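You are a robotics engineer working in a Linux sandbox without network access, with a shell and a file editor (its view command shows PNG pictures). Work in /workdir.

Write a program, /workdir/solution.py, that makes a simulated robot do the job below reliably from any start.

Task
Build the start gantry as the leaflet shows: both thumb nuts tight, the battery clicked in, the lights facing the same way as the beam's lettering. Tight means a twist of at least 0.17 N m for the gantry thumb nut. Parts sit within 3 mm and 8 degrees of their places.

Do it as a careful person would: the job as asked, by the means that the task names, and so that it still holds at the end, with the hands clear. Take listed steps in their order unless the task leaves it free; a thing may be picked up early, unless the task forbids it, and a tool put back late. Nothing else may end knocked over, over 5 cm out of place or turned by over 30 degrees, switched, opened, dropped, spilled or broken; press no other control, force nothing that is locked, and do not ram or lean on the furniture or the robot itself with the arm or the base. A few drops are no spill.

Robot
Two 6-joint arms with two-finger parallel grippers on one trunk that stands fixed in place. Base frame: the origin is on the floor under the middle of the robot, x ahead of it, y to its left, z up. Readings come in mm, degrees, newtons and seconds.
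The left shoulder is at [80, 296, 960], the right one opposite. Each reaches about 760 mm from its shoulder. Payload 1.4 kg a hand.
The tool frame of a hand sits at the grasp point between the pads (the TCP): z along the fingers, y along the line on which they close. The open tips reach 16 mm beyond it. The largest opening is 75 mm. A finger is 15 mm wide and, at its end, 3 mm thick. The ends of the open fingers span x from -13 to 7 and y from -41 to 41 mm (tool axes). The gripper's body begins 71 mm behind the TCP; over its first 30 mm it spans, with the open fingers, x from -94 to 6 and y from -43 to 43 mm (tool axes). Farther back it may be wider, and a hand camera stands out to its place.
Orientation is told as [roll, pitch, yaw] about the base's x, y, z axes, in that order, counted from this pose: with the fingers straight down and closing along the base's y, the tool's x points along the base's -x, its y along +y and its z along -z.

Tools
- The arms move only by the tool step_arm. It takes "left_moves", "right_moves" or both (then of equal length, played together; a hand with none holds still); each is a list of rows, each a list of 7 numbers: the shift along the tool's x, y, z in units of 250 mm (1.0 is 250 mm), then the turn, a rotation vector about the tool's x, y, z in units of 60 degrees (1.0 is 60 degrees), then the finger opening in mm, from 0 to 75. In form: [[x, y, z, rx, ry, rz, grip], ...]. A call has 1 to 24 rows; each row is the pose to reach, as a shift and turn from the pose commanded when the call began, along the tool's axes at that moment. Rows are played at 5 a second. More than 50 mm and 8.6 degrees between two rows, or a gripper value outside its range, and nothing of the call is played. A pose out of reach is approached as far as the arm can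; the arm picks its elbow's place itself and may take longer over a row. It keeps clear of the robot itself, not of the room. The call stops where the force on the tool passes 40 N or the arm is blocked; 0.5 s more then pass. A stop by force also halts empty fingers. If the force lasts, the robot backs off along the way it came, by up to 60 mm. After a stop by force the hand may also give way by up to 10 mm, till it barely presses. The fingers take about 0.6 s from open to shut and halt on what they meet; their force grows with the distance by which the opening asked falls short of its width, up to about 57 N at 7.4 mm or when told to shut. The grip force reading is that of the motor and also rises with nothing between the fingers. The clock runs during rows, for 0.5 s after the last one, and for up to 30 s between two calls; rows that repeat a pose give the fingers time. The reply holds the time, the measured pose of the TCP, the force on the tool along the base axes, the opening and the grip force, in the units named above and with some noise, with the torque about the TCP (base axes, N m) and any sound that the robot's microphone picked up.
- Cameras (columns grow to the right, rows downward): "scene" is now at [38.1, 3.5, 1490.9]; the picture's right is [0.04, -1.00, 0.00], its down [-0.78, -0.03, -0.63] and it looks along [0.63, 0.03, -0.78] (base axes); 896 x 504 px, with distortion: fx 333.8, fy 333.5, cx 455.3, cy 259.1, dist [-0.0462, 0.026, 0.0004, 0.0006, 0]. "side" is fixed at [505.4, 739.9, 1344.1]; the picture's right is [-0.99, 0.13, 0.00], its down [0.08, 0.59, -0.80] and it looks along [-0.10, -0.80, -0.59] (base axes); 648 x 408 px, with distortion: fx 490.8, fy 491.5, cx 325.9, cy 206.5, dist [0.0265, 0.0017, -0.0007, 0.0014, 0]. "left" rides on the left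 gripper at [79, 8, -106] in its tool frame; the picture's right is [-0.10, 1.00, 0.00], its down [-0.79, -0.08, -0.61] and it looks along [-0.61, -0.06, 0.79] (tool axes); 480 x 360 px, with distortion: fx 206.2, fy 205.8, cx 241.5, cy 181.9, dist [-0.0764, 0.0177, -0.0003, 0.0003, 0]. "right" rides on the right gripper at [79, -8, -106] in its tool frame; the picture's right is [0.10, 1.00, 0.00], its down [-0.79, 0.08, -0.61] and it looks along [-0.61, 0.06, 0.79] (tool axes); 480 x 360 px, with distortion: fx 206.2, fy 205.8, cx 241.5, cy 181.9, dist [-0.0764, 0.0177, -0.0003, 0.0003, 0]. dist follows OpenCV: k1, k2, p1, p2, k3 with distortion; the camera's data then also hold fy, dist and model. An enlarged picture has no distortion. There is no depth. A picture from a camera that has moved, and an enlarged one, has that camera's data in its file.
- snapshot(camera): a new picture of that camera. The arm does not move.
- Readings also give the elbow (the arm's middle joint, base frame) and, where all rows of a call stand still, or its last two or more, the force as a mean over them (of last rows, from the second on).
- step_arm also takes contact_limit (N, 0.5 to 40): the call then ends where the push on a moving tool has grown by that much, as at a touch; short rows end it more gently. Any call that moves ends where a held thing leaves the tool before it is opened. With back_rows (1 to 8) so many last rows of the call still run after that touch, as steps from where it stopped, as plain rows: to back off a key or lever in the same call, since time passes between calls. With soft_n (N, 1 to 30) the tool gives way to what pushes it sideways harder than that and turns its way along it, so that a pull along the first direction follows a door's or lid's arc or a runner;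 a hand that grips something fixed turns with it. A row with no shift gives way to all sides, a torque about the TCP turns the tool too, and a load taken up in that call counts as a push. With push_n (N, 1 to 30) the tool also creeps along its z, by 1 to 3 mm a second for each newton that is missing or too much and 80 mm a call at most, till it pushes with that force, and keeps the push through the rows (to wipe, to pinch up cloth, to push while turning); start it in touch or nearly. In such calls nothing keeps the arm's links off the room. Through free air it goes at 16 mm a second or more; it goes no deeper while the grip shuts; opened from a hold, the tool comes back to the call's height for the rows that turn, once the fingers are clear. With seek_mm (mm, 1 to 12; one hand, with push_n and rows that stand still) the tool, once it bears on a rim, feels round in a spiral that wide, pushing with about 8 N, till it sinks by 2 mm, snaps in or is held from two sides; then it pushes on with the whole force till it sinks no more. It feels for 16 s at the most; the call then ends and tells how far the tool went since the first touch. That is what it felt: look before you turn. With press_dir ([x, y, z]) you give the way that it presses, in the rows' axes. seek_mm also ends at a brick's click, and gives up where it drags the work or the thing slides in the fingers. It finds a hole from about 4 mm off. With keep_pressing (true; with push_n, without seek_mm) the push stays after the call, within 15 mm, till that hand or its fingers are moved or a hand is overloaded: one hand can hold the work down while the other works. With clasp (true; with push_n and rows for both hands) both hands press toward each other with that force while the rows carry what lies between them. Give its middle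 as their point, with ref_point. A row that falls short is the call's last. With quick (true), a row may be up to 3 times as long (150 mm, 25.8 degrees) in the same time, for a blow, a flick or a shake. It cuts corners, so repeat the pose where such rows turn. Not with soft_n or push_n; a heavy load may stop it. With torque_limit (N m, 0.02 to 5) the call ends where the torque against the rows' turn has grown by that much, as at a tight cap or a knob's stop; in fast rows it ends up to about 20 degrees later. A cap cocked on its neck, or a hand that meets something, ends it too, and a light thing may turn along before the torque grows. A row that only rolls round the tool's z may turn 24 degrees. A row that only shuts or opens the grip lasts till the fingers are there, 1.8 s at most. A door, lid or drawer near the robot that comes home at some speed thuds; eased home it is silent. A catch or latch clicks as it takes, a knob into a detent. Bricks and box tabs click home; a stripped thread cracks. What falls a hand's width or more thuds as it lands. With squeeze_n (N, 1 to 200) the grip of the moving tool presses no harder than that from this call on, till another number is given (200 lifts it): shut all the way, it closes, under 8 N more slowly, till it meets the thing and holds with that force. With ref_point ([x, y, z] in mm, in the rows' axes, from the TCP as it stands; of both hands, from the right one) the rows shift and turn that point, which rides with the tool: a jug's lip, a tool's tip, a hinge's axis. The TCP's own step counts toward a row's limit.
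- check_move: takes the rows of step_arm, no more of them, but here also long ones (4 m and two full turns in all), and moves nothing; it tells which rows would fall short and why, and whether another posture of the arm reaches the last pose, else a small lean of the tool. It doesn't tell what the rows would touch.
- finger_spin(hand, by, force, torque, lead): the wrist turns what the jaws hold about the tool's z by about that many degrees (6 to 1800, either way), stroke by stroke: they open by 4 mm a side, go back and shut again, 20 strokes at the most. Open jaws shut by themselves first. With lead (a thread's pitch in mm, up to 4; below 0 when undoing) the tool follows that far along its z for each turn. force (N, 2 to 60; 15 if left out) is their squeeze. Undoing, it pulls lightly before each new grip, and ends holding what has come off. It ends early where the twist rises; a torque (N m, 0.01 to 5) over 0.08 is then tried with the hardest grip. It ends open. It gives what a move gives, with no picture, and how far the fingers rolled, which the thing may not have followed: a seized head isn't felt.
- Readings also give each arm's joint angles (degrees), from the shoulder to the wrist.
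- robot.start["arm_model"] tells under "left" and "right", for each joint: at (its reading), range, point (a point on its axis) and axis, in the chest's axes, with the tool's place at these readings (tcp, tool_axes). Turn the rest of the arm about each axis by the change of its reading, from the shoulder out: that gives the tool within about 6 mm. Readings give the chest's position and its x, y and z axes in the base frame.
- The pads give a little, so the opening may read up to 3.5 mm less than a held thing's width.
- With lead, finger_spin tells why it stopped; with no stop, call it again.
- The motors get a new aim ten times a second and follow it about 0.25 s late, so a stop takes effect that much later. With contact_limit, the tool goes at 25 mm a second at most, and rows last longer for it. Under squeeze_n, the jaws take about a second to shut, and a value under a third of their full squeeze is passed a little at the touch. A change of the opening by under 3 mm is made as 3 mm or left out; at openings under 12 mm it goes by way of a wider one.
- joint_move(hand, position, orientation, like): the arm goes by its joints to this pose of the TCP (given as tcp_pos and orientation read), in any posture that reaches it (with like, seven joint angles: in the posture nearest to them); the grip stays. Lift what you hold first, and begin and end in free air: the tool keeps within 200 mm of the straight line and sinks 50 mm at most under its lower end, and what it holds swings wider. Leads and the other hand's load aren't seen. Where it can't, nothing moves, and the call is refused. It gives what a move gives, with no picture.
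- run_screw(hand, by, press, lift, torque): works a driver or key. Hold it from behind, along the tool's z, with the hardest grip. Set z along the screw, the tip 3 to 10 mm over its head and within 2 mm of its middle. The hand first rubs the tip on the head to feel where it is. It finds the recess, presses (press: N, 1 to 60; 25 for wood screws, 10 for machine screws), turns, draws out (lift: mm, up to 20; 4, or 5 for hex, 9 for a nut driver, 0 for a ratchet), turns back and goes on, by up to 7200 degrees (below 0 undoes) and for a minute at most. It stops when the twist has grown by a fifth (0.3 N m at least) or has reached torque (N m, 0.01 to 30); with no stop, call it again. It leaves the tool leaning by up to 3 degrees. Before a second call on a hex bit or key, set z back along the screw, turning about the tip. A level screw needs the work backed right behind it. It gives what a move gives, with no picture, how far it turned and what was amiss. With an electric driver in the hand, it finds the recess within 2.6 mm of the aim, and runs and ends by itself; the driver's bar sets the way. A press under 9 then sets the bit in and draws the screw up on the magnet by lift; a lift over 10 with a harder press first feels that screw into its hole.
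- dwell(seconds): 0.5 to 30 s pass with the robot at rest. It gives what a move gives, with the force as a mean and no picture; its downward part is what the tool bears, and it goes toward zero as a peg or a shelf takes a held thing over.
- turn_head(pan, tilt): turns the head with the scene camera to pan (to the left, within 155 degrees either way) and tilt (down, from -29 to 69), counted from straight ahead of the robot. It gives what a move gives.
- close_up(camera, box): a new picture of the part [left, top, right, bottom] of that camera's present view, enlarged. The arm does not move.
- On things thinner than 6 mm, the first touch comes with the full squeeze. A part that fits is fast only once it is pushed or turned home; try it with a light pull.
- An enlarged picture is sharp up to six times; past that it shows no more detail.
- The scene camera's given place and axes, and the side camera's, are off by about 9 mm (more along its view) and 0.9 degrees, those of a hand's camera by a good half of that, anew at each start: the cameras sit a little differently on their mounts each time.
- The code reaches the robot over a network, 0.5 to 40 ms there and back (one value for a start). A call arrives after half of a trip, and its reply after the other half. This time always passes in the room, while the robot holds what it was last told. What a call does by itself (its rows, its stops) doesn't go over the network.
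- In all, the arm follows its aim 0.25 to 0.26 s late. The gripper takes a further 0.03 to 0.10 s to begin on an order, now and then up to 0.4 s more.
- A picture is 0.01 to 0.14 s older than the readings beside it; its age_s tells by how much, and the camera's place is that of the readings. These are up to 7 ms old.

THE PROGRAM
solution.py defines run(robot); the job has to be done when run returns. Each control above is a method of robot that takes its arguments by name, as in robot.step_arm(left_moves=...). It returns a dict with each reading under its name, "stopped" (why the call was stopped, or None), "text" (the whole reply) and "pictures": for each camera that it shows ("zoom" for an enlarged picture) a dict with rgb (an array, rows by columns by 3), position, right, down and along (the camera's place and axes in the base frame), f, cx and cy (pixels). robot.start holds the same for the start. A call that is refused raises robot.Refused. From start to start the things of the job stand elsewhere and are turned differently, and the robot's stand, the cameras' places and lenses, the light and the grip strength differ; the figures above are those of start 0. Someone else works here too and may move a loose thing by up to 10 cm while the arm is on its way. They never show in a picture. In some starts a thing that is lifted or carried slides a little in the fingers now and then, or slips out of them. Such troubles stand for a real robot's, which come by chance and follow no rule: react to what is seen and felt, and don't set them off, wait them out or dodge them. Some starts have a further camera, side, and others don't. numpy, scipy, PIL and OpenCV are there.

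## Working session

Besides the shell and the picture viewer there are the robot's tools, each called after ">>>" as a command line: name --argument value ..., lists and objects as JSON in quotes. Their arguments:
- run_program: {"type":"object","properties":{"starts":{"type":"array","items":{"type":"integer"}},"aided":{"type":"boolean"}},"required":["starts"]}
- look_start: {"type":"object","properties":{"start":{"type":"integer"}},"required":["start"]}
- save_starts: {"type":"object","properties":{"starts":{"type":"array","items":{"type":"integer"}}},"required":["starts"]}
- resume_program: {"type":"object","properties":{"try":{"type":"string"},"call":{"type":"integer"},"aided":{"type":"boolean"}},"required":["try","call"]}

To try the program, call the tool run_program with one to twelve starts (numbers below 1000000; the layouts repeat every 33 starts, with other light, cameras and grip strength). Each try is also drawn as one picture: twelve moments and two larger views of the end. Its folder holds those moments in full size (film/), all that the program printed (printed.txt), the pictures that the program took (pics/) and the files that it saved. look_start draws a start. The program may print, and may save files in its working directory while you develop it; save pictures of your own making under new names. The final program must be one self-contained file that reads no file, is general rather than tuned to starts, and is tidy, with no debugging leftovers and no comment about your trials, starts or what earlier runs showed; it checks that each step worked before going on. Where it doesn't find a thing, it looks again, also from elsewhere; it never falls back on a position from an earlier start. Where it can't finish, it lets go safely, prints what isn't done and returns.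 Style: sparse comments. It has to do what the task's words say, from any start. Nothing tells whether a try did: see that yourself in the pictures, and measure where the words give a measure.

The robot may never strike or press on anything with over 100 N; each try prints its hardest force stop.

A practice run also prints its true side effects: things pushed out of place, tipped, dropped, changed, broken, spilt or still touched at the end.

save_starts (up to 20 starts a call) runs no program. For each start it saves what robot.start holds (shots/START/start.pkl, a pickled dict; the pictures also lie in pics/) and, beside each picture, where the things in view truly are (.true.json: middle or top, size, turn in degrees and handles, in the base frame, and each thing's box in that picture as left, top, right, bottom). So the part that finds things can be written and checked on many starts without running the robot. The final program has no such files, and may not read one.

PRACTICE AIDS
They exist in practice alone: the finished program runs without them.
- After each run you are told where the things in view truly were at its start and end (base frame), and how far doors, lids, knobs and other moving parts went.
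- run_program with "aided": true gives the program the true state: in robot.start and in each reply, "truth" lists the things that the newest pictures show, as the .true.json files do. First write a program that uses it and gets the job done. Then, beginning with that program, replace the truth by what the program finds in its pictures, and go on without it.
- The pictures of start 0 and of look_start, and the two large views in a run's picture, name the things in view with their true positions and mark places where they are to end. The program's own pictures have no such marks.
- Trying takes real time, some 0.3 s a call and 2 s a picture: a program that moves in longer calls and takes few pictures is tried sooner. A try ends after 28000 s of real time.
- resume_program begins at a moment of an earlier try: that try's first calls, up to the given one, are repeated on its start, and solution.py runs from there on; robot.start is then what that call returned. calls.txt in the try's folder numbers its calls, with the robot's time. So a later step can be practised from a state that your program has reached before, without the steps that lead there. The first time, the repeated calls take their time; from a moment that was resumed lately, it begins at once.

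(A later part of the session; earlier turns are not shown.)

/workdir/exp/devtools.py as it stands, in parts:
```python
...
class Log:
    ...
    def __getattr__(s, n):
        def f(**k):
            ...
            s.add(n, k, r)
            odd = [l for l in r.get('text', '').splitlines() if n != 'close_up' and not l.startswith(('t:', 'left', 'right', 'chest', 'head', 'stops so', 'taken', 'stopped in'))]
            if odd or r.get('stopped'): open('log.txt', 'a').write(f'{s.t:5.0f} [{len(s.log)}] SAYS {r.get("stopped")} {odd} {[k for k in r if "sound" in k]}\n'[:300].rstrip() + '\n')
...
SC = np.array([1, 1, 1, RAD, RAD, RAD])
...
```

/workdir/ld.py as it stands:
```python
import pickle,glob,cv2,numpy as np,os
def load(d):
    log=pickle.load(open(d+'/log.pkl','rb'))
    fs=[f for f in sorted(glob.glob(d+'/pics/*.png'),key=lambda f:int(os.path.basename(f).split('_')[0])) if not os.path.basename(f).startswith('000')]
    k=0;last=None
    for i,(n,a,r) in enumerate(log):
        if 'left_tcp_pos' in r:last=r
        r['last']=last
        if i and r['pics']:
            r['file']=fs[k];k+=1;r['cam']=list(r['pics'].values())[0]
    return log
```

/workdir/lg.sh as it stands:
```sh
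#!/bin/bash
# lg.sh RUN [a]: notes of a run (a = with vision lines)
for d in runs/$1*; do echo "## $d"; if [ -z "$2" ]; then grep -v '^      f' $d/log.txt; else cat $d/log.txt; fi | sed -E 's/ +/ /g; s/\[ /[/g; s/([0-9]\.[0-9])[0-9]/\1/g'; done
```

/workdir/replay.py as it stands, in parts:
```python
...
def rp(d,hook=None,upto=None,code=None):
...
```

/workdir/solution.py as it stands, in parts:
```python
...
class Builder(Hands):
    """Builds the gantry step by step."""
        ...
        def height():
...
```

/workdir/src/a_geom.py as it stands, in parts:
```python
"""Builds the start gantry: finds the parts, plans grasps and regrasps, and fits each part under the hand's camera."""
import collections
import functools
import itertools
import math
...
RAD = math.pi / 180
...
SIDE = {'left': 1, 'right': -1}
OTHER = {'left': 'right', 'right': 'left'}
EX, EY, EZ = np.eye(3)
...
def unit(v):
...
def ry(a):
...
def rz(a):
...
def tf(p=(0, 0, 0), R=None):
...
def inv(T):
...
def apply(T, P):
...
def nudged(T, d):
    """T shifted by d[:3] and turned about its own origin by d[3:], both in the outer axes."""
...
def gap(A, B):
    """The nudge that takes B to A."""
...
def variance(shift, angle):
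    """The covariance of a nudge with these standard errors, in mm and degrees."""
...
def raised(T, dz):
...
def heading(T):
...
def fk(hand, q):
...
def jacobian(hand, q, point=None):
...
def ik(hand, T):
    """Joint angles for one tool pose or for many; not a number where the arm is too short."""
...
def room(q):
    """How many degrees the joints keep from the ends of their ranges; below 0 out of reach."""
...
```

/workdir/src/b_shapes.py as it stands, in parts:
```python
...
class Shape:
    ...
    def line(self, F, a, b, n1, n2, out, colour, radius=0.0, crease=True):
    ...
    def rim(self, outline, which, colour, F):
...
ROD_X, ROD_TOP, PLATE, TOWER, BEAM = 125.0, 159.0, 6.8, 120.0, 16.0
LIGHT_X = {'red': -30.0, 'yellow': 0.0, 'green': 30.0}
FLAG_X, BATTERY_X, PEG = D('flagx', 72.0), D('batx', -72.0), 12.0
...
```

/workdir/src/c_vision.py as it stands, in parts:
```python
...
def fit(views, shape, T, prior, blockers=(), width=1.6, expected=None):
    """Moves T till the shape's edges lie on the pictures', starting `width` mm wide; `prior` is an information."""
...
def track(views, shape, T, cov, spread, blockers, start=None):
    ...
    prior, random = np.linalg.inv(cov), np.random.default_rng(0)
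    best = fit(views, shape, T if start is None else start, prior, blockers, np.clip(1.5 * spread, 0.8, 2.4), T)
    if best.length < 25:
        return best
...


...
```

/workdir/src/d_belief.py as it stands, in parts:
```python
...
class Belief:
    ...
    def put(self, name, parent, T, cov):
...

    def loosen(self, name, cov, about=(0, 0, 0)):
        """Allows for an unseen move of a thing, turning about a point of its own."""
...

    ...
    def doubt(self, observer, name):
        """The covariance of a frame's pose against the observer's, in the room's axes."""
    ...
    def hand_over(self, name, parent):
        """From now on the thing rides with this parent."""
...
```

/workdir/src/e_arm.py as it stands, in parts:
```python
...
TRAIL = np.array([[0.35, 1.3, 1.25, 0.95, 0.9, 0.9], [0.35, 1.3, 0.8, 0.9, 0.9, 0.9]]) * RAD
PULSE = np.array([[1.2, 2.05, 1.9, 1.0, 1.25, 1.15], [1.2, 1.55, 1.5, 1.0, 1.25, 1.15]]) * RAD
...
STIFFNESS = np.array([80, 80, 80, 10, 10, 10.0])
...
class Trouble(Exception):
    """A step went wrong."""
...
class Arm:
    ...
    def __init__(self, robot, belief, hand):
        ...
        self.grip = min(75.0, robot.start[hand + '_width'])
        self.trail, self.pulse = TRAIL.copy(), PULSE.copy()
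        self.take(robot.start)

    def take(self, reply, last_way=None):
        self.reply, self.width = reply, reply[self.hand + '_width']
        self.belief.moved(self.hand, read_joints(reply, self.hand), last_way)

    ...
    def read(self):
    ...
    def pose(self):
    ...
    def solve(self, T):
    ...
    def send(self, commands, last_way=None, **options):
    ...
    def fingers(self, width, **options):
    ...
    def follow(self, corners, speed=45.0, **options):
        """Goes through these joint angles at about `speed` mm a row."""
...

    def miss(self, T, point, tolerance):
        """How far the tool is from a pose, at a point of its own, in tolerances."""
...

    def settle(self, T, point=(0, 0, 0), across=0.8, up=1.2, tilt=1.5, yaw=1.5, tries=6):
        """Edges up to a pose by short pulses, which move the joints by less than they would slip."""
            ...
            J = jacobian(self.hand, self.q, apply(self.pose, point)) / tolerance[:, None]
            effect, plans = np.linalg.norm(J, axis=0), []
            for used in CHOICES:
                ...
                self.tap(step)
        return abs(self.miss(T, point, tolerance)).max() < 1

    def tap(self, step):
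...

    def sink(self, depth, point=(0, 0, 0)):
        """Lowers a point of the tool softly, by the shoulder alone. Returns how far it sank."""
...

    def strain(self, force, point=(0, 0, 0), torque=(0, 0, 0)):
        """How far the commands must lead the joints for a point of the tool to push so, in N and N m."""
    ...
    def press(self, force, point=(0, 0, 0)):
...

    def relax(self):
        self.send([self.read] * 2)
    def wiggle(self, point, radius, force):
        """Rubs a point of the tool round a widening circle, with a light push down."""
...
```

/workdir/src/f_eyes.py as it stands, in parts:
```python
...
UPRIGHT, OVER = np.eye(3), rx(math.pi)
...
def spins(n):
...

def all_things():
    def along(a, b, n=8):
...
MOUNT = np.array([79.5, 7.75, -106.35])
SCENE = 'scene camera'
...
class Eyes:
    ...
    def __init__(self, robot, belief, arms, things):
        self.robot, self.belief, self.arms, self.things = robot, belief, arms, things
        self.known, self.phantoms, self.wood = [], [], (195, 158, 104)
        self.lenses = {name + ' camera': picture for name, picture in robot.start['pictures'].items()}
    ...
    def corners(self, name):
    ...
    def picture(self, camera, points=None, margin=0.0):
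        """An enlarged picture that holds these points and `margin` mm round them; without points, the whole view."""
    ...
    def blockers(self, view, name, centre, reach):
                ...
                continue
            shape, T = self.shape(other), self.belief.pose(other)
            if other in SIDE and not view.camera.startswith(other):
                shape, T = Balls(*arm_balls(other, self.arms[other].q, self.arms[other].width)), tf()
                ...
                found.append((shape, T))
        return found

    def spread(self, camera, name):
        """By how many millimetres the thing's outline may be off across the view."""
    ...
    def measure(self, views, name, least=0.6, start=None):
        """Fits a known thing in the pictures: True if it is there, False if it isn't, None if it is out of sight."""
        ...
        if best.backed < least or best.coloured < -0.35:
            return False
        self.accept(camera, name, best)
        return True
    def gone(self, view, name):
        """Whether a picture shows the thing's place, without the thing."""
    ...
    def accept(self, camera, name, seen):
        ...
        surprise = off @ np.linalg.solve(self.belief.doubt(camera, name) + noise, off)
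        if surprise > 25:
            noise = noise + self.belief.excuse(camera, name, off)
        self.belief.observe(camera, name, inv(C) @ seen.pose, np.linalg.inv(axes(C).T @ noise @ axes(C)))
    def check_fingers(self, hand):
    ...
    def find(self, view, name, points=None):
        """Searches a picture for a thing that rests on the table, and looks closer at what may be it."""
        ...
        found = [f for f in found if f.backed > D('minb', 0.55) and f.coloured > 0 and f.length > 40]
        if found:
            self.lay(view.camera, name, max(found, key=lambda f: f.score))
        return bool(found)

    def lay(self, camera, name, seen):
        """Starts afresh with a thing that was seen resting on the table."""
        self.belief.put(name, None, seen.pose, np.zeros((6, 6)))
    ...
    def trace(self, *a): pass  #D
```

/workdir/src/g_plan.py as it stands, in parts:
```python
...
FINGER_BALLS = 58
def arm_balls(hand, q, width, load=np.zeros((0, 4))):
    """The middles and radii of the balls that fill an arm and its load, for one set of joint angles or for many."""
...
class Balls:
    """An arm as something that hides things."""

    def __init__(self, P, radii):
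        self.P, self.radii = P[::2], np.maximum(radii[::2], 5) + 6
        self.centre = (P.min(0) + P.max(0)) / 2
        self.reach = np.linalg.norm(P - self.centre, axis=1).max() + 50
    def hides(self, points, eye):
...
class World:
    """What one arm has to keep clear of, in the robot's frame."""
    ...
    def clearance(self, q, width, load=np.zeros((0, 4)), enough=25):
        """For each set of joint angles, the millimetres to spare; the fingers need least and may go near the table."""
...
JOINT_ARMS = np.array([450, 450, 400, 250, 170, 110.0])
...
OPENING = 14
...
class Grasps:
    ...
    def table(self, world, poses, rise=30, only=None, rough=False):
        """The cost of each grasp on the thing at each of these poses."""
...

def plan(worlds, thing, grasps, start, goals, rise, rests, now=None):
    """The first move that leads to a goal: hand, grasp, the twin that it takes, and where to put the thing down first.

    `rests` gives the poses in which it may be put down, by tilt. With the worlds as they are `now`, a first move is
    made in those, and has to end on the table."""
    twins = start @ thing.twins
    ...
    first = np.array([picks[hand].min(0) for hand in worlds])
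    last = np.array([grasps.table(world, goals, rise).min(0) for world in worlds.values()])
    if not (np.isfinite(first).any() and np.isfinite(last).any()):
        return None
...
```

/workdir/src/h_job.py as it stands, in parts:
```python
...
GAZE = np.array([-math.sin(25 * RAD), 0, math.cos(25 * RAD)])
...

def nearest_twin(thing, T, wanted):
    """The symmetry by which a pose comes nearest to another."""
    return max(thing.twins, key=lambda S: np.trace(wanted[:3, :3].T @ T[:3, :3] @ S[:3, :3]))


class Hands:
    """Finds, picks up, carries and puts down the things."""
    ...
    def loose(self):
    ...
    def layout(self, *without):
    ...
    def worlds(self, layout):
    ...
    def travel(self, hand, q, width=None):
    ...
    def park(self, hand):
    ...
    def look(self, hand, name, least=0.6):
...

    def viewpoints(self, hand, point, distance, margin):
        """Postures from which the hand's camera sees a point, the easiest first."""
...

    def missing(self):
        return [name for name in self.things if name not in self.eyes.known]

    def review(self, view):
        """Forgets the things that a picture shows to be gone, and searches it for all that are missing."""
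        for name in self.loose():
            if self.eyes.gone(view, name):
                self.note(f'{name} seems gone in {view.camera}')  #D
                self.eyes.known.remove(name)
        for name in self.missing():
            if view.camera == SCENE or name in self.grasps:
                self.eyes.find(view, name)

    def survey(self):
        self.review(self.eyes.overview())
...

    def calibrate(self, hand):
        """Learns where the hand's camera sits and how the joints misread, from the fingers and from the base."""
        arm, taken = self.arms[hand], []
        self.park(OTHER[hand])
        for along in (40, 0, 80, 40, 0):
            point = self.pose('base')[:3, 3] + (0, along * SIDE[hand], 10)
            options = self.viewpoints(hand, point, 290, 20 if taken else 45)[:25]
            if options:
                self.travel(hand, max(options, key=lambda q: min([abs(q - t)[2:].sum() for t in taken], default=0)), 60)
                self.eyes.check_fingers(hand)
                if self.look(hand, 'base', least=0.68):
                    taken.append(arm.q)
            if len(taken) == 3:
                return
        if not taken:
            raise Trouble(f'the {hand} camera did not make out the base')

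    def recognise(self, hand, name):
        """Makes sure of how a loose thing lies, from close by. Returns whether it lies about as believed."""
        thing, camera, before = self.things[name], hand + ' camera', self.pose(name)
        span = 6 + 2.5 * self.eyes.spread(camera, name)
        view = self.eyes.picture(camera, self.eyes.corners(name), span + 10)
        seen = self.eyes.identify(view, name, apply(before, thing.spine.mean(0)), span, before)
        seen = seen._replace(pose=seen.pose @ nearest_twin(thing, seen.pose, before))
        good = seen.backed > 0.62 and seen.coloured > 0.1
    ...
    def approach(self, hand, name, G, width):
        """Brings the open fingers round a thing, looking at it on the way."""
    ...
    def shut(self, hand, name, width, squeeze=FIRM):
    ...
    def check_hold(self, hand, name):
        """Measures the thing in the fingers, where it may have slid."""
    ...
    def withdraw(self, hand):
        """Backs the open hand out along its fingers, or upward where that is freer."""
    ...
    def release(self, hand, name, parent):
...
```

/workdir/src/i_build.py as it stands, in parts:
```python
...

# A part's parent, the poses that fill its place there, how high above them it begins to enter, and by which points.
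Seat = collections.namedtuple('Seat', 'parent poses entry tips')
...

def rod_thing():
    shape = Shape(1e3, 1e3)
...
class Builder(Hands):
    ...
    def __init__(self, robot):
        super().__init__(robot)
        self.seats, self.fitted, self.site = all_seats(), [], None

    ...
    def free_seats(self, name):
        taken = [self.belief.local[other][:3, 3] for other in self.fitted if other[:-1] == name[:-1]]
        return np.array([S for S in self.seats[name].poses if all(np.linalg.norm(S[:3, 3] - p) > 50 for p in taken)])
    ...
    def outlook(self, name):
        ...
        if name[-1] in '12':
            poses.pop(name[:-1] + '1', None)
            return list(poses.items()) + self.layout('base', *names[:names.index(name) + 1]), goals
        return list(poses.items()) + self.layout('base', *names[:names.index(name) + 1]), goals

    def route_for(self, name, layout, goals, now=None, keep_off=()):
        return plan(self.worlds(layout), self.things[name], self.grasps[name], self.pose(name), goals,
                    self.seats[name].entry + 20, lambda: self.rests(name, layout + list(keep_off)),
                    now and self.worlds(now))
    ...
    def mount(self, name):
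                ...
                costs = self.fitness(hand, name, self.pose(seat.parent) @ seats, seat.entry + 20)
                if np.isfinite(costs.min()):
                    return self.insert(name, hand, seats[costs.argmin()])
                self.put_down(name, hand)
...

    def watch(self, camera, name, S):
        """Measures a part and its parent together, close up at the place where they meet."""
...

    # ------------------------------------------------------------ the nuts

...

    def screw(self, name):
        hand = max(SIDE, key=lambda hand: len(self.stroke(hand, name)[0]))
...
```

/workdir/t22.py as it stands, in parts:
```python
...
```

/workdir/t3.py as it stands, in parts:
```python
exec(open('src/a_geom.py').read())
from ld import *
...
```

View /workdir/v/m.png

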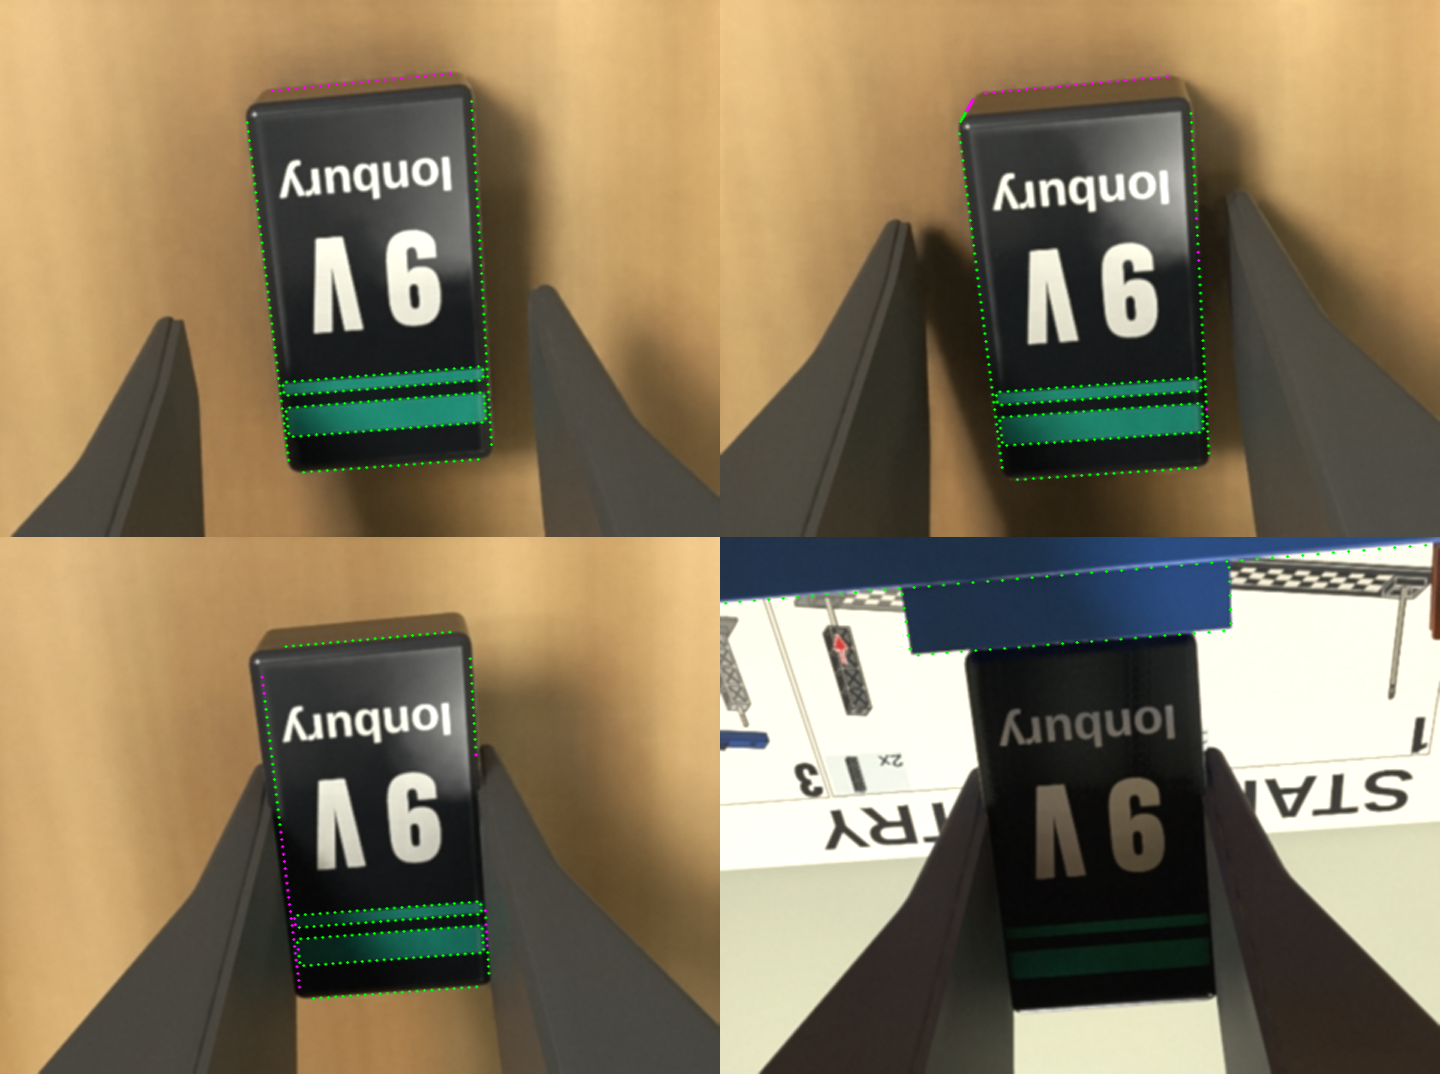

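```bash
cd /workdir && cat > ed.py <<'E'
def sub(f,a,b):
    f='/workdir/src/'+f if '/' not in f else f
    s=open(f).read(); assert s.count(a)==1,(f,s.count(a),a); open(f,'w').write(s.replace(a,b))
def between(f,a,b,new):
    """replaces from the start of a up to the start of b"""
    f='/workdir/src/'+f if '/' not in f else f
    s=open(f).read(); assert s.count(a)==1,(f,s.count(a),a); i=s.index(a); j=s.index(b,i+1) if b else len(s); open(f,'w').write(s[:i]+new+s[j:])
E
python3 - <<'E'
from ed import *
sub('c_vision.py',"""    best = fit(views, shape, T if start is None else start, prior, blockers, np.clip(1.5 * spread, 0.8, 2.4), T)
""","""    best = max((fit(views, shape, T if start is None else start, prior, blockers, width, T)
                for width in (0.5, np.clip(1.5 * spread, 1.1, 2.4))), key=lambda f: f.score)
""")
E
python3 t22.py | sed -E 's/ +/ /g'; python3 - <<'E'
from ld import load
l=load('/workdir/runs/016_start9')
r=l[566][2];print([k for k in r]);print(r['text'][-300:])
E
sed -n '1,3p;645,650p' runs/016_start7/calls.txt | cut -c1-150; ./lg.sh 016_start7 | grep -v "SAYS None" | awk '/== screw nut 2/{p=1} p{print; n++} n>34{exit}' | cut -c1-165
```

```text
f241 left battery sp0.7 old b0.78 new b0.81 L240 off [0.2 0.1 1. 0.4 0. 0.1] sd [0.1 0.2 0.5 0.8 0.9 0.2] 0.0s
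f242 left battery sp0.6 old b0.77 new b0.77 L241 off [-0.4 -0.2 1.1 0.2 0.2 0. ] sd [0.1 0.2 0.4 0.8 0.7 0.2] 0.0s
f243 left battery sp1.1 old b0.76 new b0.76 L236 off [-0. 0.7 0.8 2.1 0.2 -0.1] sd [0.1 0.2 0.4 0.8 0.7 0.2] 0.0s
f249 left beam sp3.0 old b0.81 new b0.76 L577 off [-2.7 -0.5 -0.9 0.2 -1.6 0.5] sd [1.1 0.1 0.2 0.1 0.5 0.5] 0.1s
['stopped', 'text', 't', 'left_tcp_pos', 'left_orientation', 'left_contact_force', 'left_moment', 'left_width', 'left_finger_force', 'left_joint angles', 'left_elbow', 'right_tcp_pos', 'right_orientation', 'right_contact_force', 'right_moment', 'right_width', 'right_finger_force', 'right_joint angles', 'right_elbow', "right joints allow a turn about the tool's z of", 'chest position', 'chest axes', 'head pan, tilt', 'heard', 'stops so far', 'pics', 'last']
1, 69.0, 90.6, -104.2]
right_elbow: [195.0, -221.0, 1186.1]
right joints allow a turn about the tool's z of: [230.0, -10.0]
chest position: [0.2, -0.0, 960.1]
chest axes: [[1.0, 0.0, 0.0], [0.0, 1.0, 0.0], [0.0, 0.0, 1.0]]
head pan, tilt: [-0.1, 56.0]
heard: thud
stops so far: 1, the hardest at 40 N
1 3.2 s step_arm
2 5.4 s step_arm
3 6.4 s turn_head
645 1005.7 s close_up
646 1008.0 s step_arm
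647 1008.0 s close_up
648 1014.4 s step_arm
649 1015.3 s step_arm
650 1019.5 s step_arm
 687 [511] == screw nut 2 right stroke 241.7999999999998
 702 [521] turned 217 off [-1.6 2.0 -1.4 -0.0 0.2 0.8 ] lag [0.2 -0.6 1.3 -0.7 -0.7 1.5] m [0.0, -0.0, 0.1] grip 10.2
 711 [526] nut [0.0 0.6 3.5 ] base [433.9 -5.6] 89.6
 727 [532] turned 450 off [-1.5 2.6 -1.7 -0.1 0.0 0.7] lag [0.1 -0.6 1.2 -0.5 -0.5 1.3] m [-0.0, -0.0, 0.1] grip 12.0
 736 [537] nut [0.2 0.8 3.6] base [434.6 -5.9] 89.7
 750 [541] turned 683 off [-2.0 2.5 -2.5 -0.0 0.1 0.9] lag [0.1 -0.7 1.0 -0.3 -0.7 1.5] m [-0.0, -0.1, 0.1] grip 7.4
 759 [546] nut [0.2 0.9 3.5] base [435.2 -6.1] 89.6
 772 [550] turned 915 off [-2.2 2.8 -3.0 -0.0 0.2 1.0] lag [0.1 -0.8 1.0 -0.3 -0.7 1.7] m [-0.0, -0.1, 0.0] grip 12.3
 781 [555] nut [0.2 1.0 2.7] base [434.3 -6.2] 89.6
 794 [558] turned 1148 off [-1.5 3.3 -2.2 0.1 -0.0 0.7] lag [0.1 -0.7 0.9 -0.0 -0.8 1.3] m [-0.0, -0.0, 0.1] grip 7.8
 803 [563] nut [0.3 0.9 2.2] base [434.6 -6.3] 89.6
 815 [566] turned 1381 off [-1.7 3.1 -2.6 0.1 0.0 0.7] lag [0.2 -0.7 0.8 0.0 -0.9 1.4] m [-0.0, -0.0, 0.1] grip 8.7
 824 [571] nut [0.3 1. 1.5 ] base [434.1 -6.0] 89.6
 838 [576] turned 1614 off [-1.5 2.1 -2.0 -0.0 -0.1 0.8] lag [0.2 -0.6 0.7 0. -0.5 1.5] m [-0.0, -0.1, 0.1] grip 11.9
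 847 [581] nut [0.4 1.0 0.6] base [434.6 -6.3] 89.6
 859 [584] turned 1847 off [-1.6 2.4 -2.1 0.0 0.2 1.0] lag [0.2 -0.9 1.2 -0.3 -0.8 1.7] m [-0.0, -0.1, 0.1] grip 8.8
 868 [589] nut [0.4 1.0 0.1] base [434.4 -6.7 ] 89.6
 882 [593] turned 2080 off [-1.9 2.5 -2.6 0.1 0.1 0.9] lag [0.2 -0.8 0.8 -0.0 -0.8 1.6] m [-0.0, -0.1, 0.1] grip 7.4
 890 [598] nut [0.4 0.9 -0.4] base [434.4 -6.6] 89.6
 904 [601] SAYS stopped in row 10 (right hand): the held thing left the tool; the commanded pose is now the measured one ['stopped in row 10 (right hand): the held t
 905 [602] SAYS stopped (right hand): the held thing left the tool; the commanded pose is now the measured one ['stopped (right hand): the held thing left the tool; 
 905 [602] stopped stopped in row 10 (right hand): the held thing left the tool; the commanded pose is now the measured one
 905 [602] turned 2315 off [-3.3 -15.6 -2.9 -3.5 0.5 -0.9] lag [0.0 0.0 -0.0 -0.0 0.1 -0.0] m [0.0, -0.0, 0.0] grip 9.5
 914 [607] nut [0.3 0.8 -0.4] base [434.8 -6.5 ] 89.5
 918 [610] SAYS stopped in row 5 (right hand): the torque grew by the amount asked; the commanded pose is now the measured one ['stopped in row 5 (right hand): the t
 919 [611] stopped stopped in row 5 (right hand): the torque grew by the amount asked; the commanded pose is now the measured one
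 919 [611] turned 2330 off [0.0 1.1 -1.2 -1.1 0.1 -140.5] lag [0.0 0.0 -0.0 -0.1 0.0 0.8] m [0.0, -0.1, 0.0] grip 10.0
 937 [618] nut [0.2 0.6 0.1] base [435.1 -6.3] 89.7
 949 [622] SAYS stopped in row 23 (right hand): the held thing left the tool; the commanded pose is now the measured one ['stopped in row 23 (right hand): the held t
 950 [623] stopped stopped in row 23 (right hand): the held thing left the tool; the commanded pose is now the measured one
 950 [623] turned 2491 off [16.0 -2.7 -3.3 -2.4 -2.9 73.4] lag [-0. 0.0 -0.0 0.0 0.0 -0.0] m [-0.0, -0.0, -0.0] grip 45.8
 961 [628] nut [0.1 0.6 -0.1] base [435.4 -6.3] 89.5
 965 [630] SAYS stopped in row 5 (right hand): the torque grew by the amount asked; the commanded pose is now the measured one ['stopped in row 5 (right hand): the t
 966 [631] stopped stopped in row 5 (right hand): the torque grew by the amount asked; the commanded pose is now the measured one
 966 [631] turned 2511 off [-0.3 1.1 -0.3 -0.3 0.4 -145.7] lag [0.0 -0.0 0.0 -0.0 0.0 0.1] m [0.0, -0.0, 0.0] grip 10.1
```

```bash
cd /workdir && python3 - <<'E'
from ed import *
# ---- belief
sub('d_belief.py','''    def loosen(self''','''    def copy(self):
        return copy.deepcopy((self.cov, self.local, self.errors))

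    def restore(self, saved):
        self.cov, self.local, self.errors = copy.deepcopy(saved)

    def loosen(self''')
sub('a_geom.py',"import collections\n","import collections\nimport copy\n")
# ---- arm
sub('e_arm.py',"""        self.trail, self.pulse = TRAIL.copy(), PULSE.copy()
""","""        self.trail, self.pulse, self.heard = TRAIL.copy(), PULSE.copy(), ''
""")
sub('e_arm.py',"""        self.belief.moved(self.hand, read""","""        self.heard += str(reply.get('heard', ''))
        self.belief.moved(self.hand, read""")
between('e_arm.py',"    def miss(self","            effect, plans",'''    def settle(self, T, point=(0, 0, 0), across=0.8, up=1.2, tilt=1.5, yaw=1.5, tries=6, way=EZ):
        """Edges up to a pose by short pulses, which move the joints by less than they would slip.

        The tolerances hold at a point of the tool, and `up` along that way. Returns whether it was there already."""
        scale = np.diag(1 / np.array([across, across, up, tilt * RAD, tilt * RAD, yaw * RAD]))
        scale[:2, 2] = -way[:2] / way[2] / across
        for k in range(tries):
            miss = scale @ np.r_[apply(T, point) - apply(self.pose, point), gap(T, self.pose)[3:]]
            if abs(miss).max() < 1:
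                return k == 0
            J = scale @ jacobian(self.hand, self.q, apply(self.pose, point))
''')
sub('e_arm.py',"        return abs(self.miss(T, point, tolerance)).max() < 1\n","        return False\n")
sub('e_arm.py','''    def sink(self''','''    def arc(self, point):
        """The way along which the shoulder alone moves a point of the tool, for each millimetre of height."""
        way = jacobian(self.hand, self.q, apply(self.pose, point))[:3, 1]
        return way / way[2]

    def sink(self''')
sub('e_arm.py','''    def relax(self):''','''    def twist(self, torque, force):
        """Turns the tool clockwise with that torque beyond the wrist's friction. Returns how far it gave, in degrees."""
        start, before = self.read, self.pose
        angle = torque / STIFFNESS[5] + self.trail[1, 5]
        lead = self.solve(nudged(before, np.r_[0, 0, 0, 0, 0, -angle])) - self.q + self.strain(-force * EZ)
        self.send([start + lead] * 3)
        return -gap(self.pose, before)[5] / RAD

    def relax(self):''')
# ---- eyes
between('f_eyes.py',"            shape, T = self.shape(other), self.belief.pose(other)\n            if other in SIDE","        return found\n\n    def spread",'''            parts = [(self.shape(other), self.belief.pose(other))]
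            if other in SIDE and not view.camera.startswith(other):
                parts.append((Balls(other, self.arms[other].q, self.arms[other].width), tf()))
            for shape, T in parts:
                d = apply(T, shape.centre) - eye
                t = np.clip(d @ way, 0, distance)
                if np.linalg.norm(d - t * way) < shape.reach + reach * t / distance:
                    found.append((shape, T))
''')
between('g_plan.py','    """An arm as something','        self.centre = (P.min','''    """An arm without its fingers, as something that hides things."""

    def __init__(self, hand, q, width):
        P, radii = (a[FINGER_BALLS:] for a in arm_balls(hand, q, width))
        self.P, self.radii = P, radii + 6
''')
sub('f_eyes.py',"""        if surprise > 25:
            noise""","""        self.surprised = surprise > 25
        if self.surprised:
            noise""")
sub('f_eyes.py',"self.known, self.phantoms, self.wood = [], [], (195, 158, 104)","self.known, self.phantoms, self.wood, self.surprised = [], [], (195, 158, 104), False")
sub('f_eyes.py','''        if found:
            self.lay(view.camera, name, max(found, key=lambda f: f.score))
''','''        if found:
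            seen = max(found, key=lambda f: f.score)
            if name in self.belief.local:
                seen = seen._replace(pose=seen.pose @ nearest_twin(thing, seen.pose, self.belief.pose(name)))
            self.lay(view.camera, name, seen)
''')
sub('f_eyes.py','''def all_things():''','''def nearest_twin(thing, T, wanted):
    """The symmetry by which a pose comes nearest to another."""
    return max(thing.twins, key=lambda S: np.trace(wanted[:3, :3].T @ T[:3, :3] @ S[:3, :3]))


def all_things():''')
between('h_job.py',"def nearest_twin","class Hands","")
# ---- hands
between('h_job.py',"    def viewpoints(self","    def missing(self",'''    def viewpoints(self, hand, point, distance, margin, steep=(0.6, 1)):
        """Postures from which the hand's camera sees a point, the easiest first; `steep` bounds the sine of its dip."""
        arm, world = self.arms[hand], self.world(hand)
        poses = np.array([tf(point, rz(way * RAD) @ ry(lean * RAD) @ rz(roll * RAD) @ OVER)
                          for way in range(0, 360, 20) for lean in (10, 30, 50, 70) for roll in range(0, 360, 30)])
        poses = poses @ tf(-MOUNT - distance * GAZE)
        q = arm.solve(poses)
        cameras = (poses @ tf(MOUNT))[:, :3, 3]
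        dip = (cameras[:, 2] - point[2]) / distance
        good = (room(q) > 6) & (dip > steep[0]) & (dip <= steep[1])
        good[good] = world.clearance(q[good], arm.width, enough=margin + 1) > margin if good.any() else []
        for name, T in self.layout():
            good[good] = ~self.things[name].shape.hides(apply(inv(T), cameras[good]), apply(inv(T), point + (0, 0, 25)))
        return sorted(q[good], key=lambda q: abs(q - arm.q) @ JOINT_ARMS + 2000 / room(q))

''')
between('h_job.py',"    def review(self","    def survey(self",'''    def review(self, view):
        """Searches a picture for the things that have left their places, and for all that are missing."""
        moved = [name for name in self.loose() + ['base'] * (view.camera == SCENE)
                 if name in self.eyes.known and self.eyes.gone(view, name)]
        self.note(f'{moved} seem gone in {view.camera}') if moved else 0  #D
        for name in moved + self.missing():
            if view.camera == SCENE or name in self.grasps:
                self.eyes.find(view, name)

''')
between('h_job.py',"    def calibrate(self","    def recognise(self",'''    def calibrate(self, hand):
        """Learns where the hand's camera sits and how the joints misread, from three views of the base that agree."""
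        arm, taken, agreeing, before = self.arms[hand], [], 0, self.belief.copy()
        self.park(OTHER[hand])
        for along in (40, 0, 80) * 3:
            point = self.pose('base')[:3, 3] + (0, along * SIDE[hand], 10)
            options = self.viewpoints(hand, point, 290, 25 if agreeing else 45, (0.7, 1))[:40]
            if not options:
                continue
            self.travel(hand, max(options, key=lambda q: min([abs(q - t)[2:].sum() for t in taken], default=0)), 60)
            taken.append(arm.q)
            self.eyes.check_fingers(hand)
            if self.look(hand, 'base', least=0.73):
                agreeing += 1
            if agreeing and self.eyes.surprised:
                self.note('calibration starts afresh')  #D
                self.belief.restore(before)
                agreeing = 0
            if agreeing == 3:
                return
        if not agreeing:
            raise Trouble(f'the {hand} camera did not make out the base')

''')
# ---- plan: a limit on the lean at the goal
sub('g_plan.py',"def plan(worlds, thing, grasps, start, goals, rise, rests, now=None):","def plan(worlds, thing, grasps, start, goals, rise, lean, rests, now=None):")
sub('g_plan.py',"""    `rests` gives the poses in which it may be put down, by tilt. With the worlds as they are `now`, a first move is
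    made in those, and has to end on the table.\"\"\"""","""    At the goal the tool leans by `lean` degrees at most. `rests` gives the poses in which the thing may be put down,
    by tilt. With the worlds as they are `now`, a first move is made in those, and has to end on the table.\"\"\"""")
sub('g_plan.py',"""    last = np.array([grasps.table(world, goals, rise).min(0) for world in worlds.values()])
""","""    steep = grasps.poses[:, 2, 2] < -math.cos(lean * RAD)
    last = np.array([grasps.table(world, goals, rise, steep).min(0) for world in worlds.values()])
""")
E
cat >> exp/devtools.py <<'E'
def checkpoint(j, tag):
    n = len(j.robot.log) - 1 + getattr(j.robot, 'before', 0)
    s = dict(belief=j.belief.__dict__, eyes={k: getattr(j.eyes, k) for k in ('known', 'phantoms', 'wood')},
             lenses={c: {k: (v.shape if k == 'rgb' else v) for k, v in p.items()} for c, p in j.eyes.lenses.items()},
             arms={h: {k: ({a: b for a, b in v.items() if a != 'pictures'} if k == 'reply' else v) for k, v in a.__dict__.items() if k not in ('robot', 'belief')} for h, a in j.arms.items()},
             job={k: v for k, v in j.__dict__.items() if k in ('fitted', 'site', 'tight')}, n=n)
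    pickle.dump(s, open(f'ck{n:04d}_{tag.replace(" ", "")}.pkl', 'wb'))
def resumed(robot, path):
    s = pickle.load(open(path, 'rb')); r = Log(robot); r.before = s['n']
    pics = {c.split()[0]: dict(p, rgb=np.zeros(p['rgb'], np.uint8)) for c, p in s['lenses'].items()}
    r.start = dict(s['arms']['left']['reply'], **{k: v for k, v in s['arms']['right']['reply'].items() if k.startswith('right')}, pictures=pics)
    j = Builder(r); j.belief.__dict__.update(s['belief']); j.eyes.__dict__.update(s['eyes']); j.__dict__.update(s['job'])
    for h, a in j.arms.items(): a.__dict__.update(s['arms'][h])
    return r, j
if 'Builder' in globals():
    _persist = Builder.persist
    def _kept(self, step, *args):
        checkpoint(self, step.__name__ + ''.join(args)); return _persist(self, step, *args)
    Builder.persist = _kept
E
sed -i "s/'stops so', 'taken'/'stops so', 'taken', 'stopped '/; s/if odd or r.get('stopped'): open('log.txt', 'a').write(f'{s.t:5.0f} \[{len(s.log)}\] SAYS {r.get(\"stopped\")} {odd} {\[k for k in r if \"sound\" in k\]}/if odd or r.get('stopped'): open('log.txt', 'a').write(f'{s.t:5.0f} [{len(s.log)}] SAYS {(r.get(\"stopped\") or \"\")[:90]} {odd}/" exp/devtools.py; grep -n "SAYS\|odd =" exp/devtools.py; diff <(sed -n '/^import pickle, time/,$p' runs/016_start7/solution.py | head -20) <(head -22 exp/devtools.py | tail -20) | cut -c1-200
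```

```text
18:            odd = [l for l in r.get('text', '').splitlines() if n != 'close_up' and not l.startswith(('t:', 'left', 'right', 'chest', 'head', 'stops so', 'taken', 'stopped ', 'stopped in'))]
19:            if odd or r.get('stopped'): open('log.txt', 'a').write(f'{s.t:5.0f} [{len(s.log)}] SAYS {(r.get("stopped") or "")[:90]} {odd}\n'[:300].rstrip() + '\n')
16,17c16,17
<             odd = [l for l in r.get('text', '').splitlines() if n != 'close_up' and not l.startswith(('t:', 'left', 'right', 'chest', 'head'))]
<             if odd or r.get('stopped'): open('log.txt', 'a').write(f'{s.t:5.0f} [{len(s.log)}] SAYS {r.get("stopped")} {odd} {[k for k in r if "sound" in k]}\n'[:300].rstrip() + '\n')
---
>             odd = [l for l in r.get('text', '').splitlines() if n != 'close_up' and not l.startswith(('t:', 'left', 'right', 'chest', 'head', 'stops so', 'taken', 'stopped ', 'stopped in'))]
>             if odd or r.get('stopped'): open('log.txt', 'a').write(f'{s.t:5.0f} [{len(s.log)}] SAYS {(r.get("stopped") or "")[:90]} {odd}\n'[:300].rstrip() + '\n')
```

```bash
cd /workdir && python3 - <<'E'
from ed import *
between('i_build.py',"# A part's parent","def rod_thing",'''# A part's parent, the poses that fill its place there, how high above them it begins to enter and by which points,
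# its play once it sits, and how far the tool may lean there.
Seat = collections.namedtuple('Seat', 'parent poses entry tips play lean', defaults=(110,))
NUT_SEAT, THREAD_TOP, NUT_WIDTH = PLATE + TOWER + BEAM, 149.0, 25.2
NUT_GRASP = tf((0, 0, 19.5), ry(math.pi))
NUT_TORQUE = 0.32
RODS = (-ROD_X, ROD_X)
CARRY_HEIGHTS = (14, 28, 42, 58)


def all_seats():
    """The seats in the leaflet's order."""
    def at(xs, z, twins=spins(1)):
        return np.vstack([tf((x, 0, z)) @ twins for x in xs])

    middle, snug = np.zeros((1, 3)), variance((0.3, 0.3, 0.3), (1, 1, 2))
    seats = {'tower ' + n: Seat('base', at(RODS, PLATE, spins(4)), ROD_TOP - PLATE, middle, snug) for n in '12'}
    seats['beam'] = Seat('base', at([0], PLATE + TOWER, spins(2)), ROD_TOP - PLATE - TOWER, np.outer(RODS, EX),
                         variance((0.4, 0.4, 0.2), (0.2, 0.05, 0.15)))
    for n in '12':
        seats['nut ' + n] = Seat('base', at(RODS, THREAD_TOP, spins(24)), ROD_TOP - THREAD_TOP, middle, snug)
    seats['battery'] = Seat('beam', at([BATTERY_X], BEAM, spins(2)), 7.0, middle, snug, 22)
    for colour in ('red', 'green', 'yellow'):
        seats[colour + ' light'] = Seat('beam', at([LIGHT_X[colour]], BEAM - PEG), PEG, middle, snug)
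    seats['flag'] = Seat('beam', at([FLAG_X], BEAM - PEG), PEG, middle, snug)
    return seats


''')
sub('i_build.py',"self.seats, self.fitted, self.site = all_seats(), [], None","self.seats, self.fitted, self.tight, self.site = all_seats(), {}, [], None")
sub('i_build.py',"taken = [self.belief.local[other][:3, 3] for other in self.fitted if other[:-1] == name[:-1]]","taken = [S[:3, 3] for other, S in self.fitted.items() if other[:-1] == name[:-1]]")
sub('i_build.py',"""            poses.pop(name[:-1] + '1', None)
            return list(poses.items()) + self.layout('base', *names[:names.index(name) + 1]), goals
""","""            poses.pop(name[:-1] + '1', None)
""")
sub('i_build.py',"""                    self.seats[name].entry + 20, lambda""","""                    self.seats[name].entry + 20, self.seats[name].lean, lambda""")
sub('i_build.py',"""                if np.isfinite(costs.min()):
                    return self.insert(""","""                if np.isfinite(costs.min()) and self.belief.local[name][2, 2] < -math.cos((seat.lean + 5) * RAD):
                    return self.insert(""")
between('i_build.py',"    def watch(self","    # ------------------------------------------------------------ the nuts",'''    def tool(self, name, S, height):
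        """The pose of the tool that holds a part so high over its seat."""
        return raised(self.pose(self.seats[name].parent) @ S, height) @ inv(self.belief.local[name])

    def mouths(self, name, S):
        seat = self.seats[name]
        return apply(raised(self.pose(seat.parent) @ S, seat.entry), seat.tips)

    def watch(self, cameras, name, S):
        """Measures a part and its parent together, close up where they meet. Returns whether a camera saw both."""
        eyes, parent, both = self.eyes, self.seats[name].parent, False
        for camera in cameras:
            close = eyes.picture(camera, np.vstack([eyes.corners(name), self.mouths(name, S)]),
                                 6 + 2 * eyes.spread(camera, name))
            found = eyes.measure([eyes.picture(camera, eyes.corners(parent), 6), close], parent)
            both |= bool(eyes.measure([close], name) and found)
        return both

    def post_witness(self, hand, name, S):
        """Brings the other hand's camera to where it sees from the side what this hand's sees only in depth."""
        arm, other, seat = self.arms[hand], OTHER[hand], self.seats[name]
        mouths, tool = self.mouths(name, S), self.tool(name, S, seat.entry + 3)
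        point, (q, low) = mouths.mean(0), arm.path([tool, self.tool(name, S, 0)])
        options = np.array(self.viewpoints(other, point, 240 + 0.4 * np.ptp(mouths[:, 1]), 25, (0.1, 0.7)))
        if len(options):
            options = options[World(self.eyes, other, [], low).clearance(options, self.arms[other].width) > 20]
        if not len(options):
            return [hand + ' camera', SCENE]
        eyes = (fk(other, options) @ tf(MOUNT))[:, :3, 3]
        merit = np.linalg.norm(np.cross(unit(eyes - point), unit(apply(tool, MOUNT) - point)), axis=1)
        merit -= np.linspace(0, 0.15, len(options))
        for shape, T in [(Balls(hand, q, arm.width), tf()), (self.eyes.shape(hand), tool)] + [
                (self.things[thing].shape, T) for thing, T in self.layout(seat.parent)]:
            for spot in point + np.outer((3, 12), EZ):
                merit -= 0.4 * shape.hides(apply(inv(T), eyes), apply(inv(T), spot))
        self.note(f'witness merit {merit.max():.2f} of {len(options)} from {eyes[merit.argmax()] - point}')  #D
        self.travel(other, options[merit.argmax()])
        self.look(other, 'base', 0.68)
        return [hand + ' camera', other + ' camera']

    def line_up(self, hand, name, S, cameras, aside):
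        """Holds a part just over its mouth, so that the shoulder alone would lower it in."""
        arm, entry = self.arms[hand], self.seats[name].entry
        arm.line(self.tool(name, S, entry + 5), speed=8)
        for k in range(4):
            if not self.watch(cameras, name, S) and not self.watch([SCENE], name, S):
                raise Trouble(f'the {name} was not seen over its place')
            tip = self.belief.local[name][:3, 3]
            way = arm.arc(tip)
            if arm.settle(tf(3 * way + aside) @ self.tool(name, S, entry), tip, 0.3 + 0.05 * k, 1.3, 1.2,
                          0.25 if name == 'beam' else 1.2, way=way):
                break
        self.note(f'aligned {k} {self.offset(name, S) / SC} way {way[:2]} sd {np.sqrt(np.diag(self.belief.doubt(self.seats[name].parent, name))) / SC}')  #D

    def within(self, name, S, height):
        """Whether a part is in line with its seat, and lower over it than that."""
        off = self.offset(name, S)
        return off[2] < height and np.linalg.norm(off[:2]) < 4

    def enter(self, hand, name, S, cameras):
        """Lowers a part into its mouth, and rubs it about if it bears on the rim. Returns whether it is in."""
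        arm, entry, tip = self.arms[hand], self.seats[name].entry, self.belief.local[name][:3, 3]
        inside = entry - min(5, entry / 2)
        arm.sink(12, tip)
        self.note(f'sunk {self.offset(name, S) / SC}')  #D
        if not self.within(name, S, inside):
            arm.wiggle(tip, 1.5, 4)
            self.note(f'wiggled {self.offset(name, S) / SC}')  #D
        self.jostle()
        self.watch(cameras, name, S)
        self.note(f'seen {self.offset(name, S) / SC}')  #D
        return self.within(name, S, inside)

    def run_home(self, hand, name, S, cameras):
        """Takes a part that has entered all the way down. Returns whether it got there."""
        arm, tip = self.arms[hand], self.belief.local[name][:3, 3]
        for level in (90, 14, 0):
            if level < self.offset(name, S)[2] - 8:
                arm.line(self.tool(name, S, level), speed=8)
                self.jostle()
                self.watch(cameras, name, S)
                self.note(f'lowered {self.offset(name, S) / SC}')  #D
        for again in range(3):
            if again:
                arm.wiggle(tip, 1.5, 6)
            arm.press(8, tip)
            self.jostle()
            self.watch(cameras, name, S)
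            self.note(f'pressed {self.offset(name, S) / SC}')  #D
            if self.within(name, S, 1.2):
                return True
        return False

    def click_in(self, hand, name, S, cameras):
        """Presses a part ever harder till it clicks."""
        arm, tip = self.arms[hand], self.belief.local[name][:3, 3]
        arm.heard = ''
        for force in range(10, 39, 4):
            arm.press(force, tip)
            self.note(f'pressed {force} {self.offset(name, S) / SC} {arm.reply[hand + "_contact_force"]}')  #D
            if 'click' in arm.heard:
                return True
        return False

    def insert(self, name, hand, S):
        arm, seat = self.arms[hand], self.seats[name]
        self.park(OTHER[hand])
        self.travel(hand, arm.path([self.tool(name, S, seat.entry + 20)])[0])
        self.check_hold(hand, name)
        self.look(hand, seat.parent)
        cameras = self.post_witness(hand, name, S)
        finish = self.click_in if name == 'battery' else self.run_home
        for attempt in range(6):
            self.line_up(hand, name, S, cameras, rz(2.4 * attempt) @ EX * 0.7 * (attempt > 1))
            if self.enter(hand, name, S, cameras) and finish(hand, name, S, cameras):
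                break
            arm.relax()
        else:
            raise Trouble(f'the {name} did not go in')
        arm.relax()
        self.jostle()
        self.release(hand, name, seat.parent)
        self.fitted[name] = S
        self.confirm(name, cameras)

    def confirm(self, name, cameras=()):
        """Makes sure that a fitted part sits in its seat, from these cameras or else from wherever it shows."""
        seat, S = self.seats[name], self.fitted[name]
        self.belief.put(name, seat.parent, S, variance((1, 1, 2), (2, 2, 3)))
        seen = self.watch(cameras, name, S) or self.watch([SCENE], name, S)
        for hand in sorted(SIDE, key=lambda hand: -SIDE[hand] * self.pose(name)[1, 3]) if not seen else ():
            self.park(OTHER[hand])
            for q in self.viewpoints(hand, self.eyes.corners(name).mean(0), 220, 25, (0.3, 0.9))[:9:4]:
                if not seen:
                    self.travel(hand, q)
                    seen = self.watch([hand + ' camera'], name, S)
        off = self.offset(name, S)
        self.note(f'seated {seen} {off / SC}')  #D
        if seen and self.within(name, S, 2.5) and np.linalg.norm(off[3:5]) < 6 * RAD:
            return self.belief.put(name, seat.parent, S, seat.play)
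        del self.fitted[name]
        self.belief.hand_over(name, None)
        if not seen:
            self.eyes.known.remove(name)
        raise Trouble(f'the {name} does not sit in its place')

''')
between('i_build.py',"    def screw(self",None,'''    def tighten(self, hand, name):
        """Twists a nut with a set torque in a firm grip. Returns whether it stood that."""
        arm, steps = self.arms[hand], []
        self.shut(hand, name, NUT_WIDTH)
        while sum(steps) < 30 and len(steps) < 40:
            steps.append(arm.twist(NUT_TORQUE, 3))
            if len(steps) > 2 and max(steps[-2:]) < 0.3:
                break
        self.note(f'twists {np.array(steps)} m {arm.reply[hand + "_moment"]}')  #D
        arm.relax()
        return max(steps[-2:]) < 0.3

    def screw(self, name):
        """Runs a nut down stroke by stroke, in a light grip that would slip at the seat, and then tightens it."""
        hand = max(SIDE, key=lambda hand: len(self.stroke(hand, name)[0]))
        arm, cameras = self.arms[hand], [hand + ' camera']
        S = tf(np.r_[self.fitted[name][:2, 3], NUT_SEAT])
        tools, path = self.stroke(hand, name)
        self.note(f'== screw {name} {hand} stroke {7.8 * len(path)}')  #D
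        if len(path) < 6:
            raise Trouble(f'no hand can turn the {name}')
        self.park(OTHER[hand])
        self.approach(hand, name, inv(self.pose(name)) @ tools[2], NUT_WIDTH + OPENING)
        stalled = False
        for _ in range(4000 // len(path) // 7):
            tools, path = self.stroke(hand, name)
            arm.settle(tools[0], across=1.5, up=1.2, tilt=3, yaw=25, tries=2)
            if stalled and self.tighten(hand, name):
                break
            self.shut(hand, name, NUT_WIDTH, 14)
            commands, way = arm.commands(self.stroke(hand, name)[1][1 + 4 * stalled:], -3)
            try:
                arm.send(commands[:-1], way, torque_limit=0.1)
                stalled = np.linalg.norm(gap(arm.pose, tools[-1])[:2]) > 5
            except Stopped as e:
                self.note(f'stopped {e}'[:70])  #D
                stalled = True
            self.note(f'stroke off {gap(arm.pose, tools[-1]) / SC} lag {(ik(hand, arm.aim) - arm.read)[5] / RAD:.1f} m {arm.reply[hand + "_moment"][2]}')  #D
            arm.fingers(NUT_WIDTH + OPENING)
            self.jostle()
            self.belief.loosen(name, variance((0.1, 0.1, 0.7), (0.2, 0.2, 0)))
            self.wind_back(hand, name)
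            self.watch(cameras, name, S)
            stalled |= self.offset(name, S)[2] < -0.3
            self.note(f'   nut {self.offset(name, S)[:3]} base {self.pose("base")[:2, 3]} {heading(self.pose("base")) / RAD:.1f}')  #D
        else:
            raise Trouble(f'the {name} did not come tight')
        arm.fingers(NUT_WIDTH + OPENING)
        self.jostle()
        self.withdraw(hand)
        self.fitted[name] = S
        self.confirm(name, cameras)
        self.tight.append(name)

    def wind_back(self, hand, name):
        arm, path = self.arms[hand], self.stroke(hand, name)[1]
        arm.follow(path[max(np.linalg.norm(path - arm.q, axis=1).argmin() - 1, 0)::-1], 48)

    def step(self, name):
        if name not in self.fitted:
            self.mount(name)
        if name.startswith('nut') and name not in self.tight:
            self.screw(name)

    def build(self):
        self.persist(self.get_ready)
        self.persist(self.make_room)
        for name in self.seats:
            self.persist(self.step, name)
        for hand in SIDE:
            self.park(hand)
''')
E
cat > ck.py <<'E'
"""ck.py RUN: checkpoints of an old run, by replay"""
import sys,shutil,glob
from replay import rp
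d=sys.argv[1]
def hook(g):
    src=open('exp/devtools.py').read();exec(src[src.index('def checkpoint'):],g);g['Eyes'].trace=lambda *a:None
rp(d,hook,upto=int(sys.argv[2]))
for f in glob.glob('v/rp/ck*'): shutil.copy(f,d)
E
python3 ck.py runs/016_start7 650; ls runs/016_start7/ck*
```

```text
Traceback (most recent call last):
  File "solution.py", line 2362, in run
    try: j.build()
         ~~~~~~~^^
  File "solution.py", line 2313, in build
    self.persist(self.get_ready)
    ~~~~~~~~~~~~^^^^^^^^^^^^^^^^
  File "<string>", line 18, in _kept
  File "<string>", line 2, in checkpoint
TypeError: unsupported operand type(s) for +: 'int' and 'function'

cpu 0ls: cannot access 'runs/016_start7/ck*': No such file or directory
```

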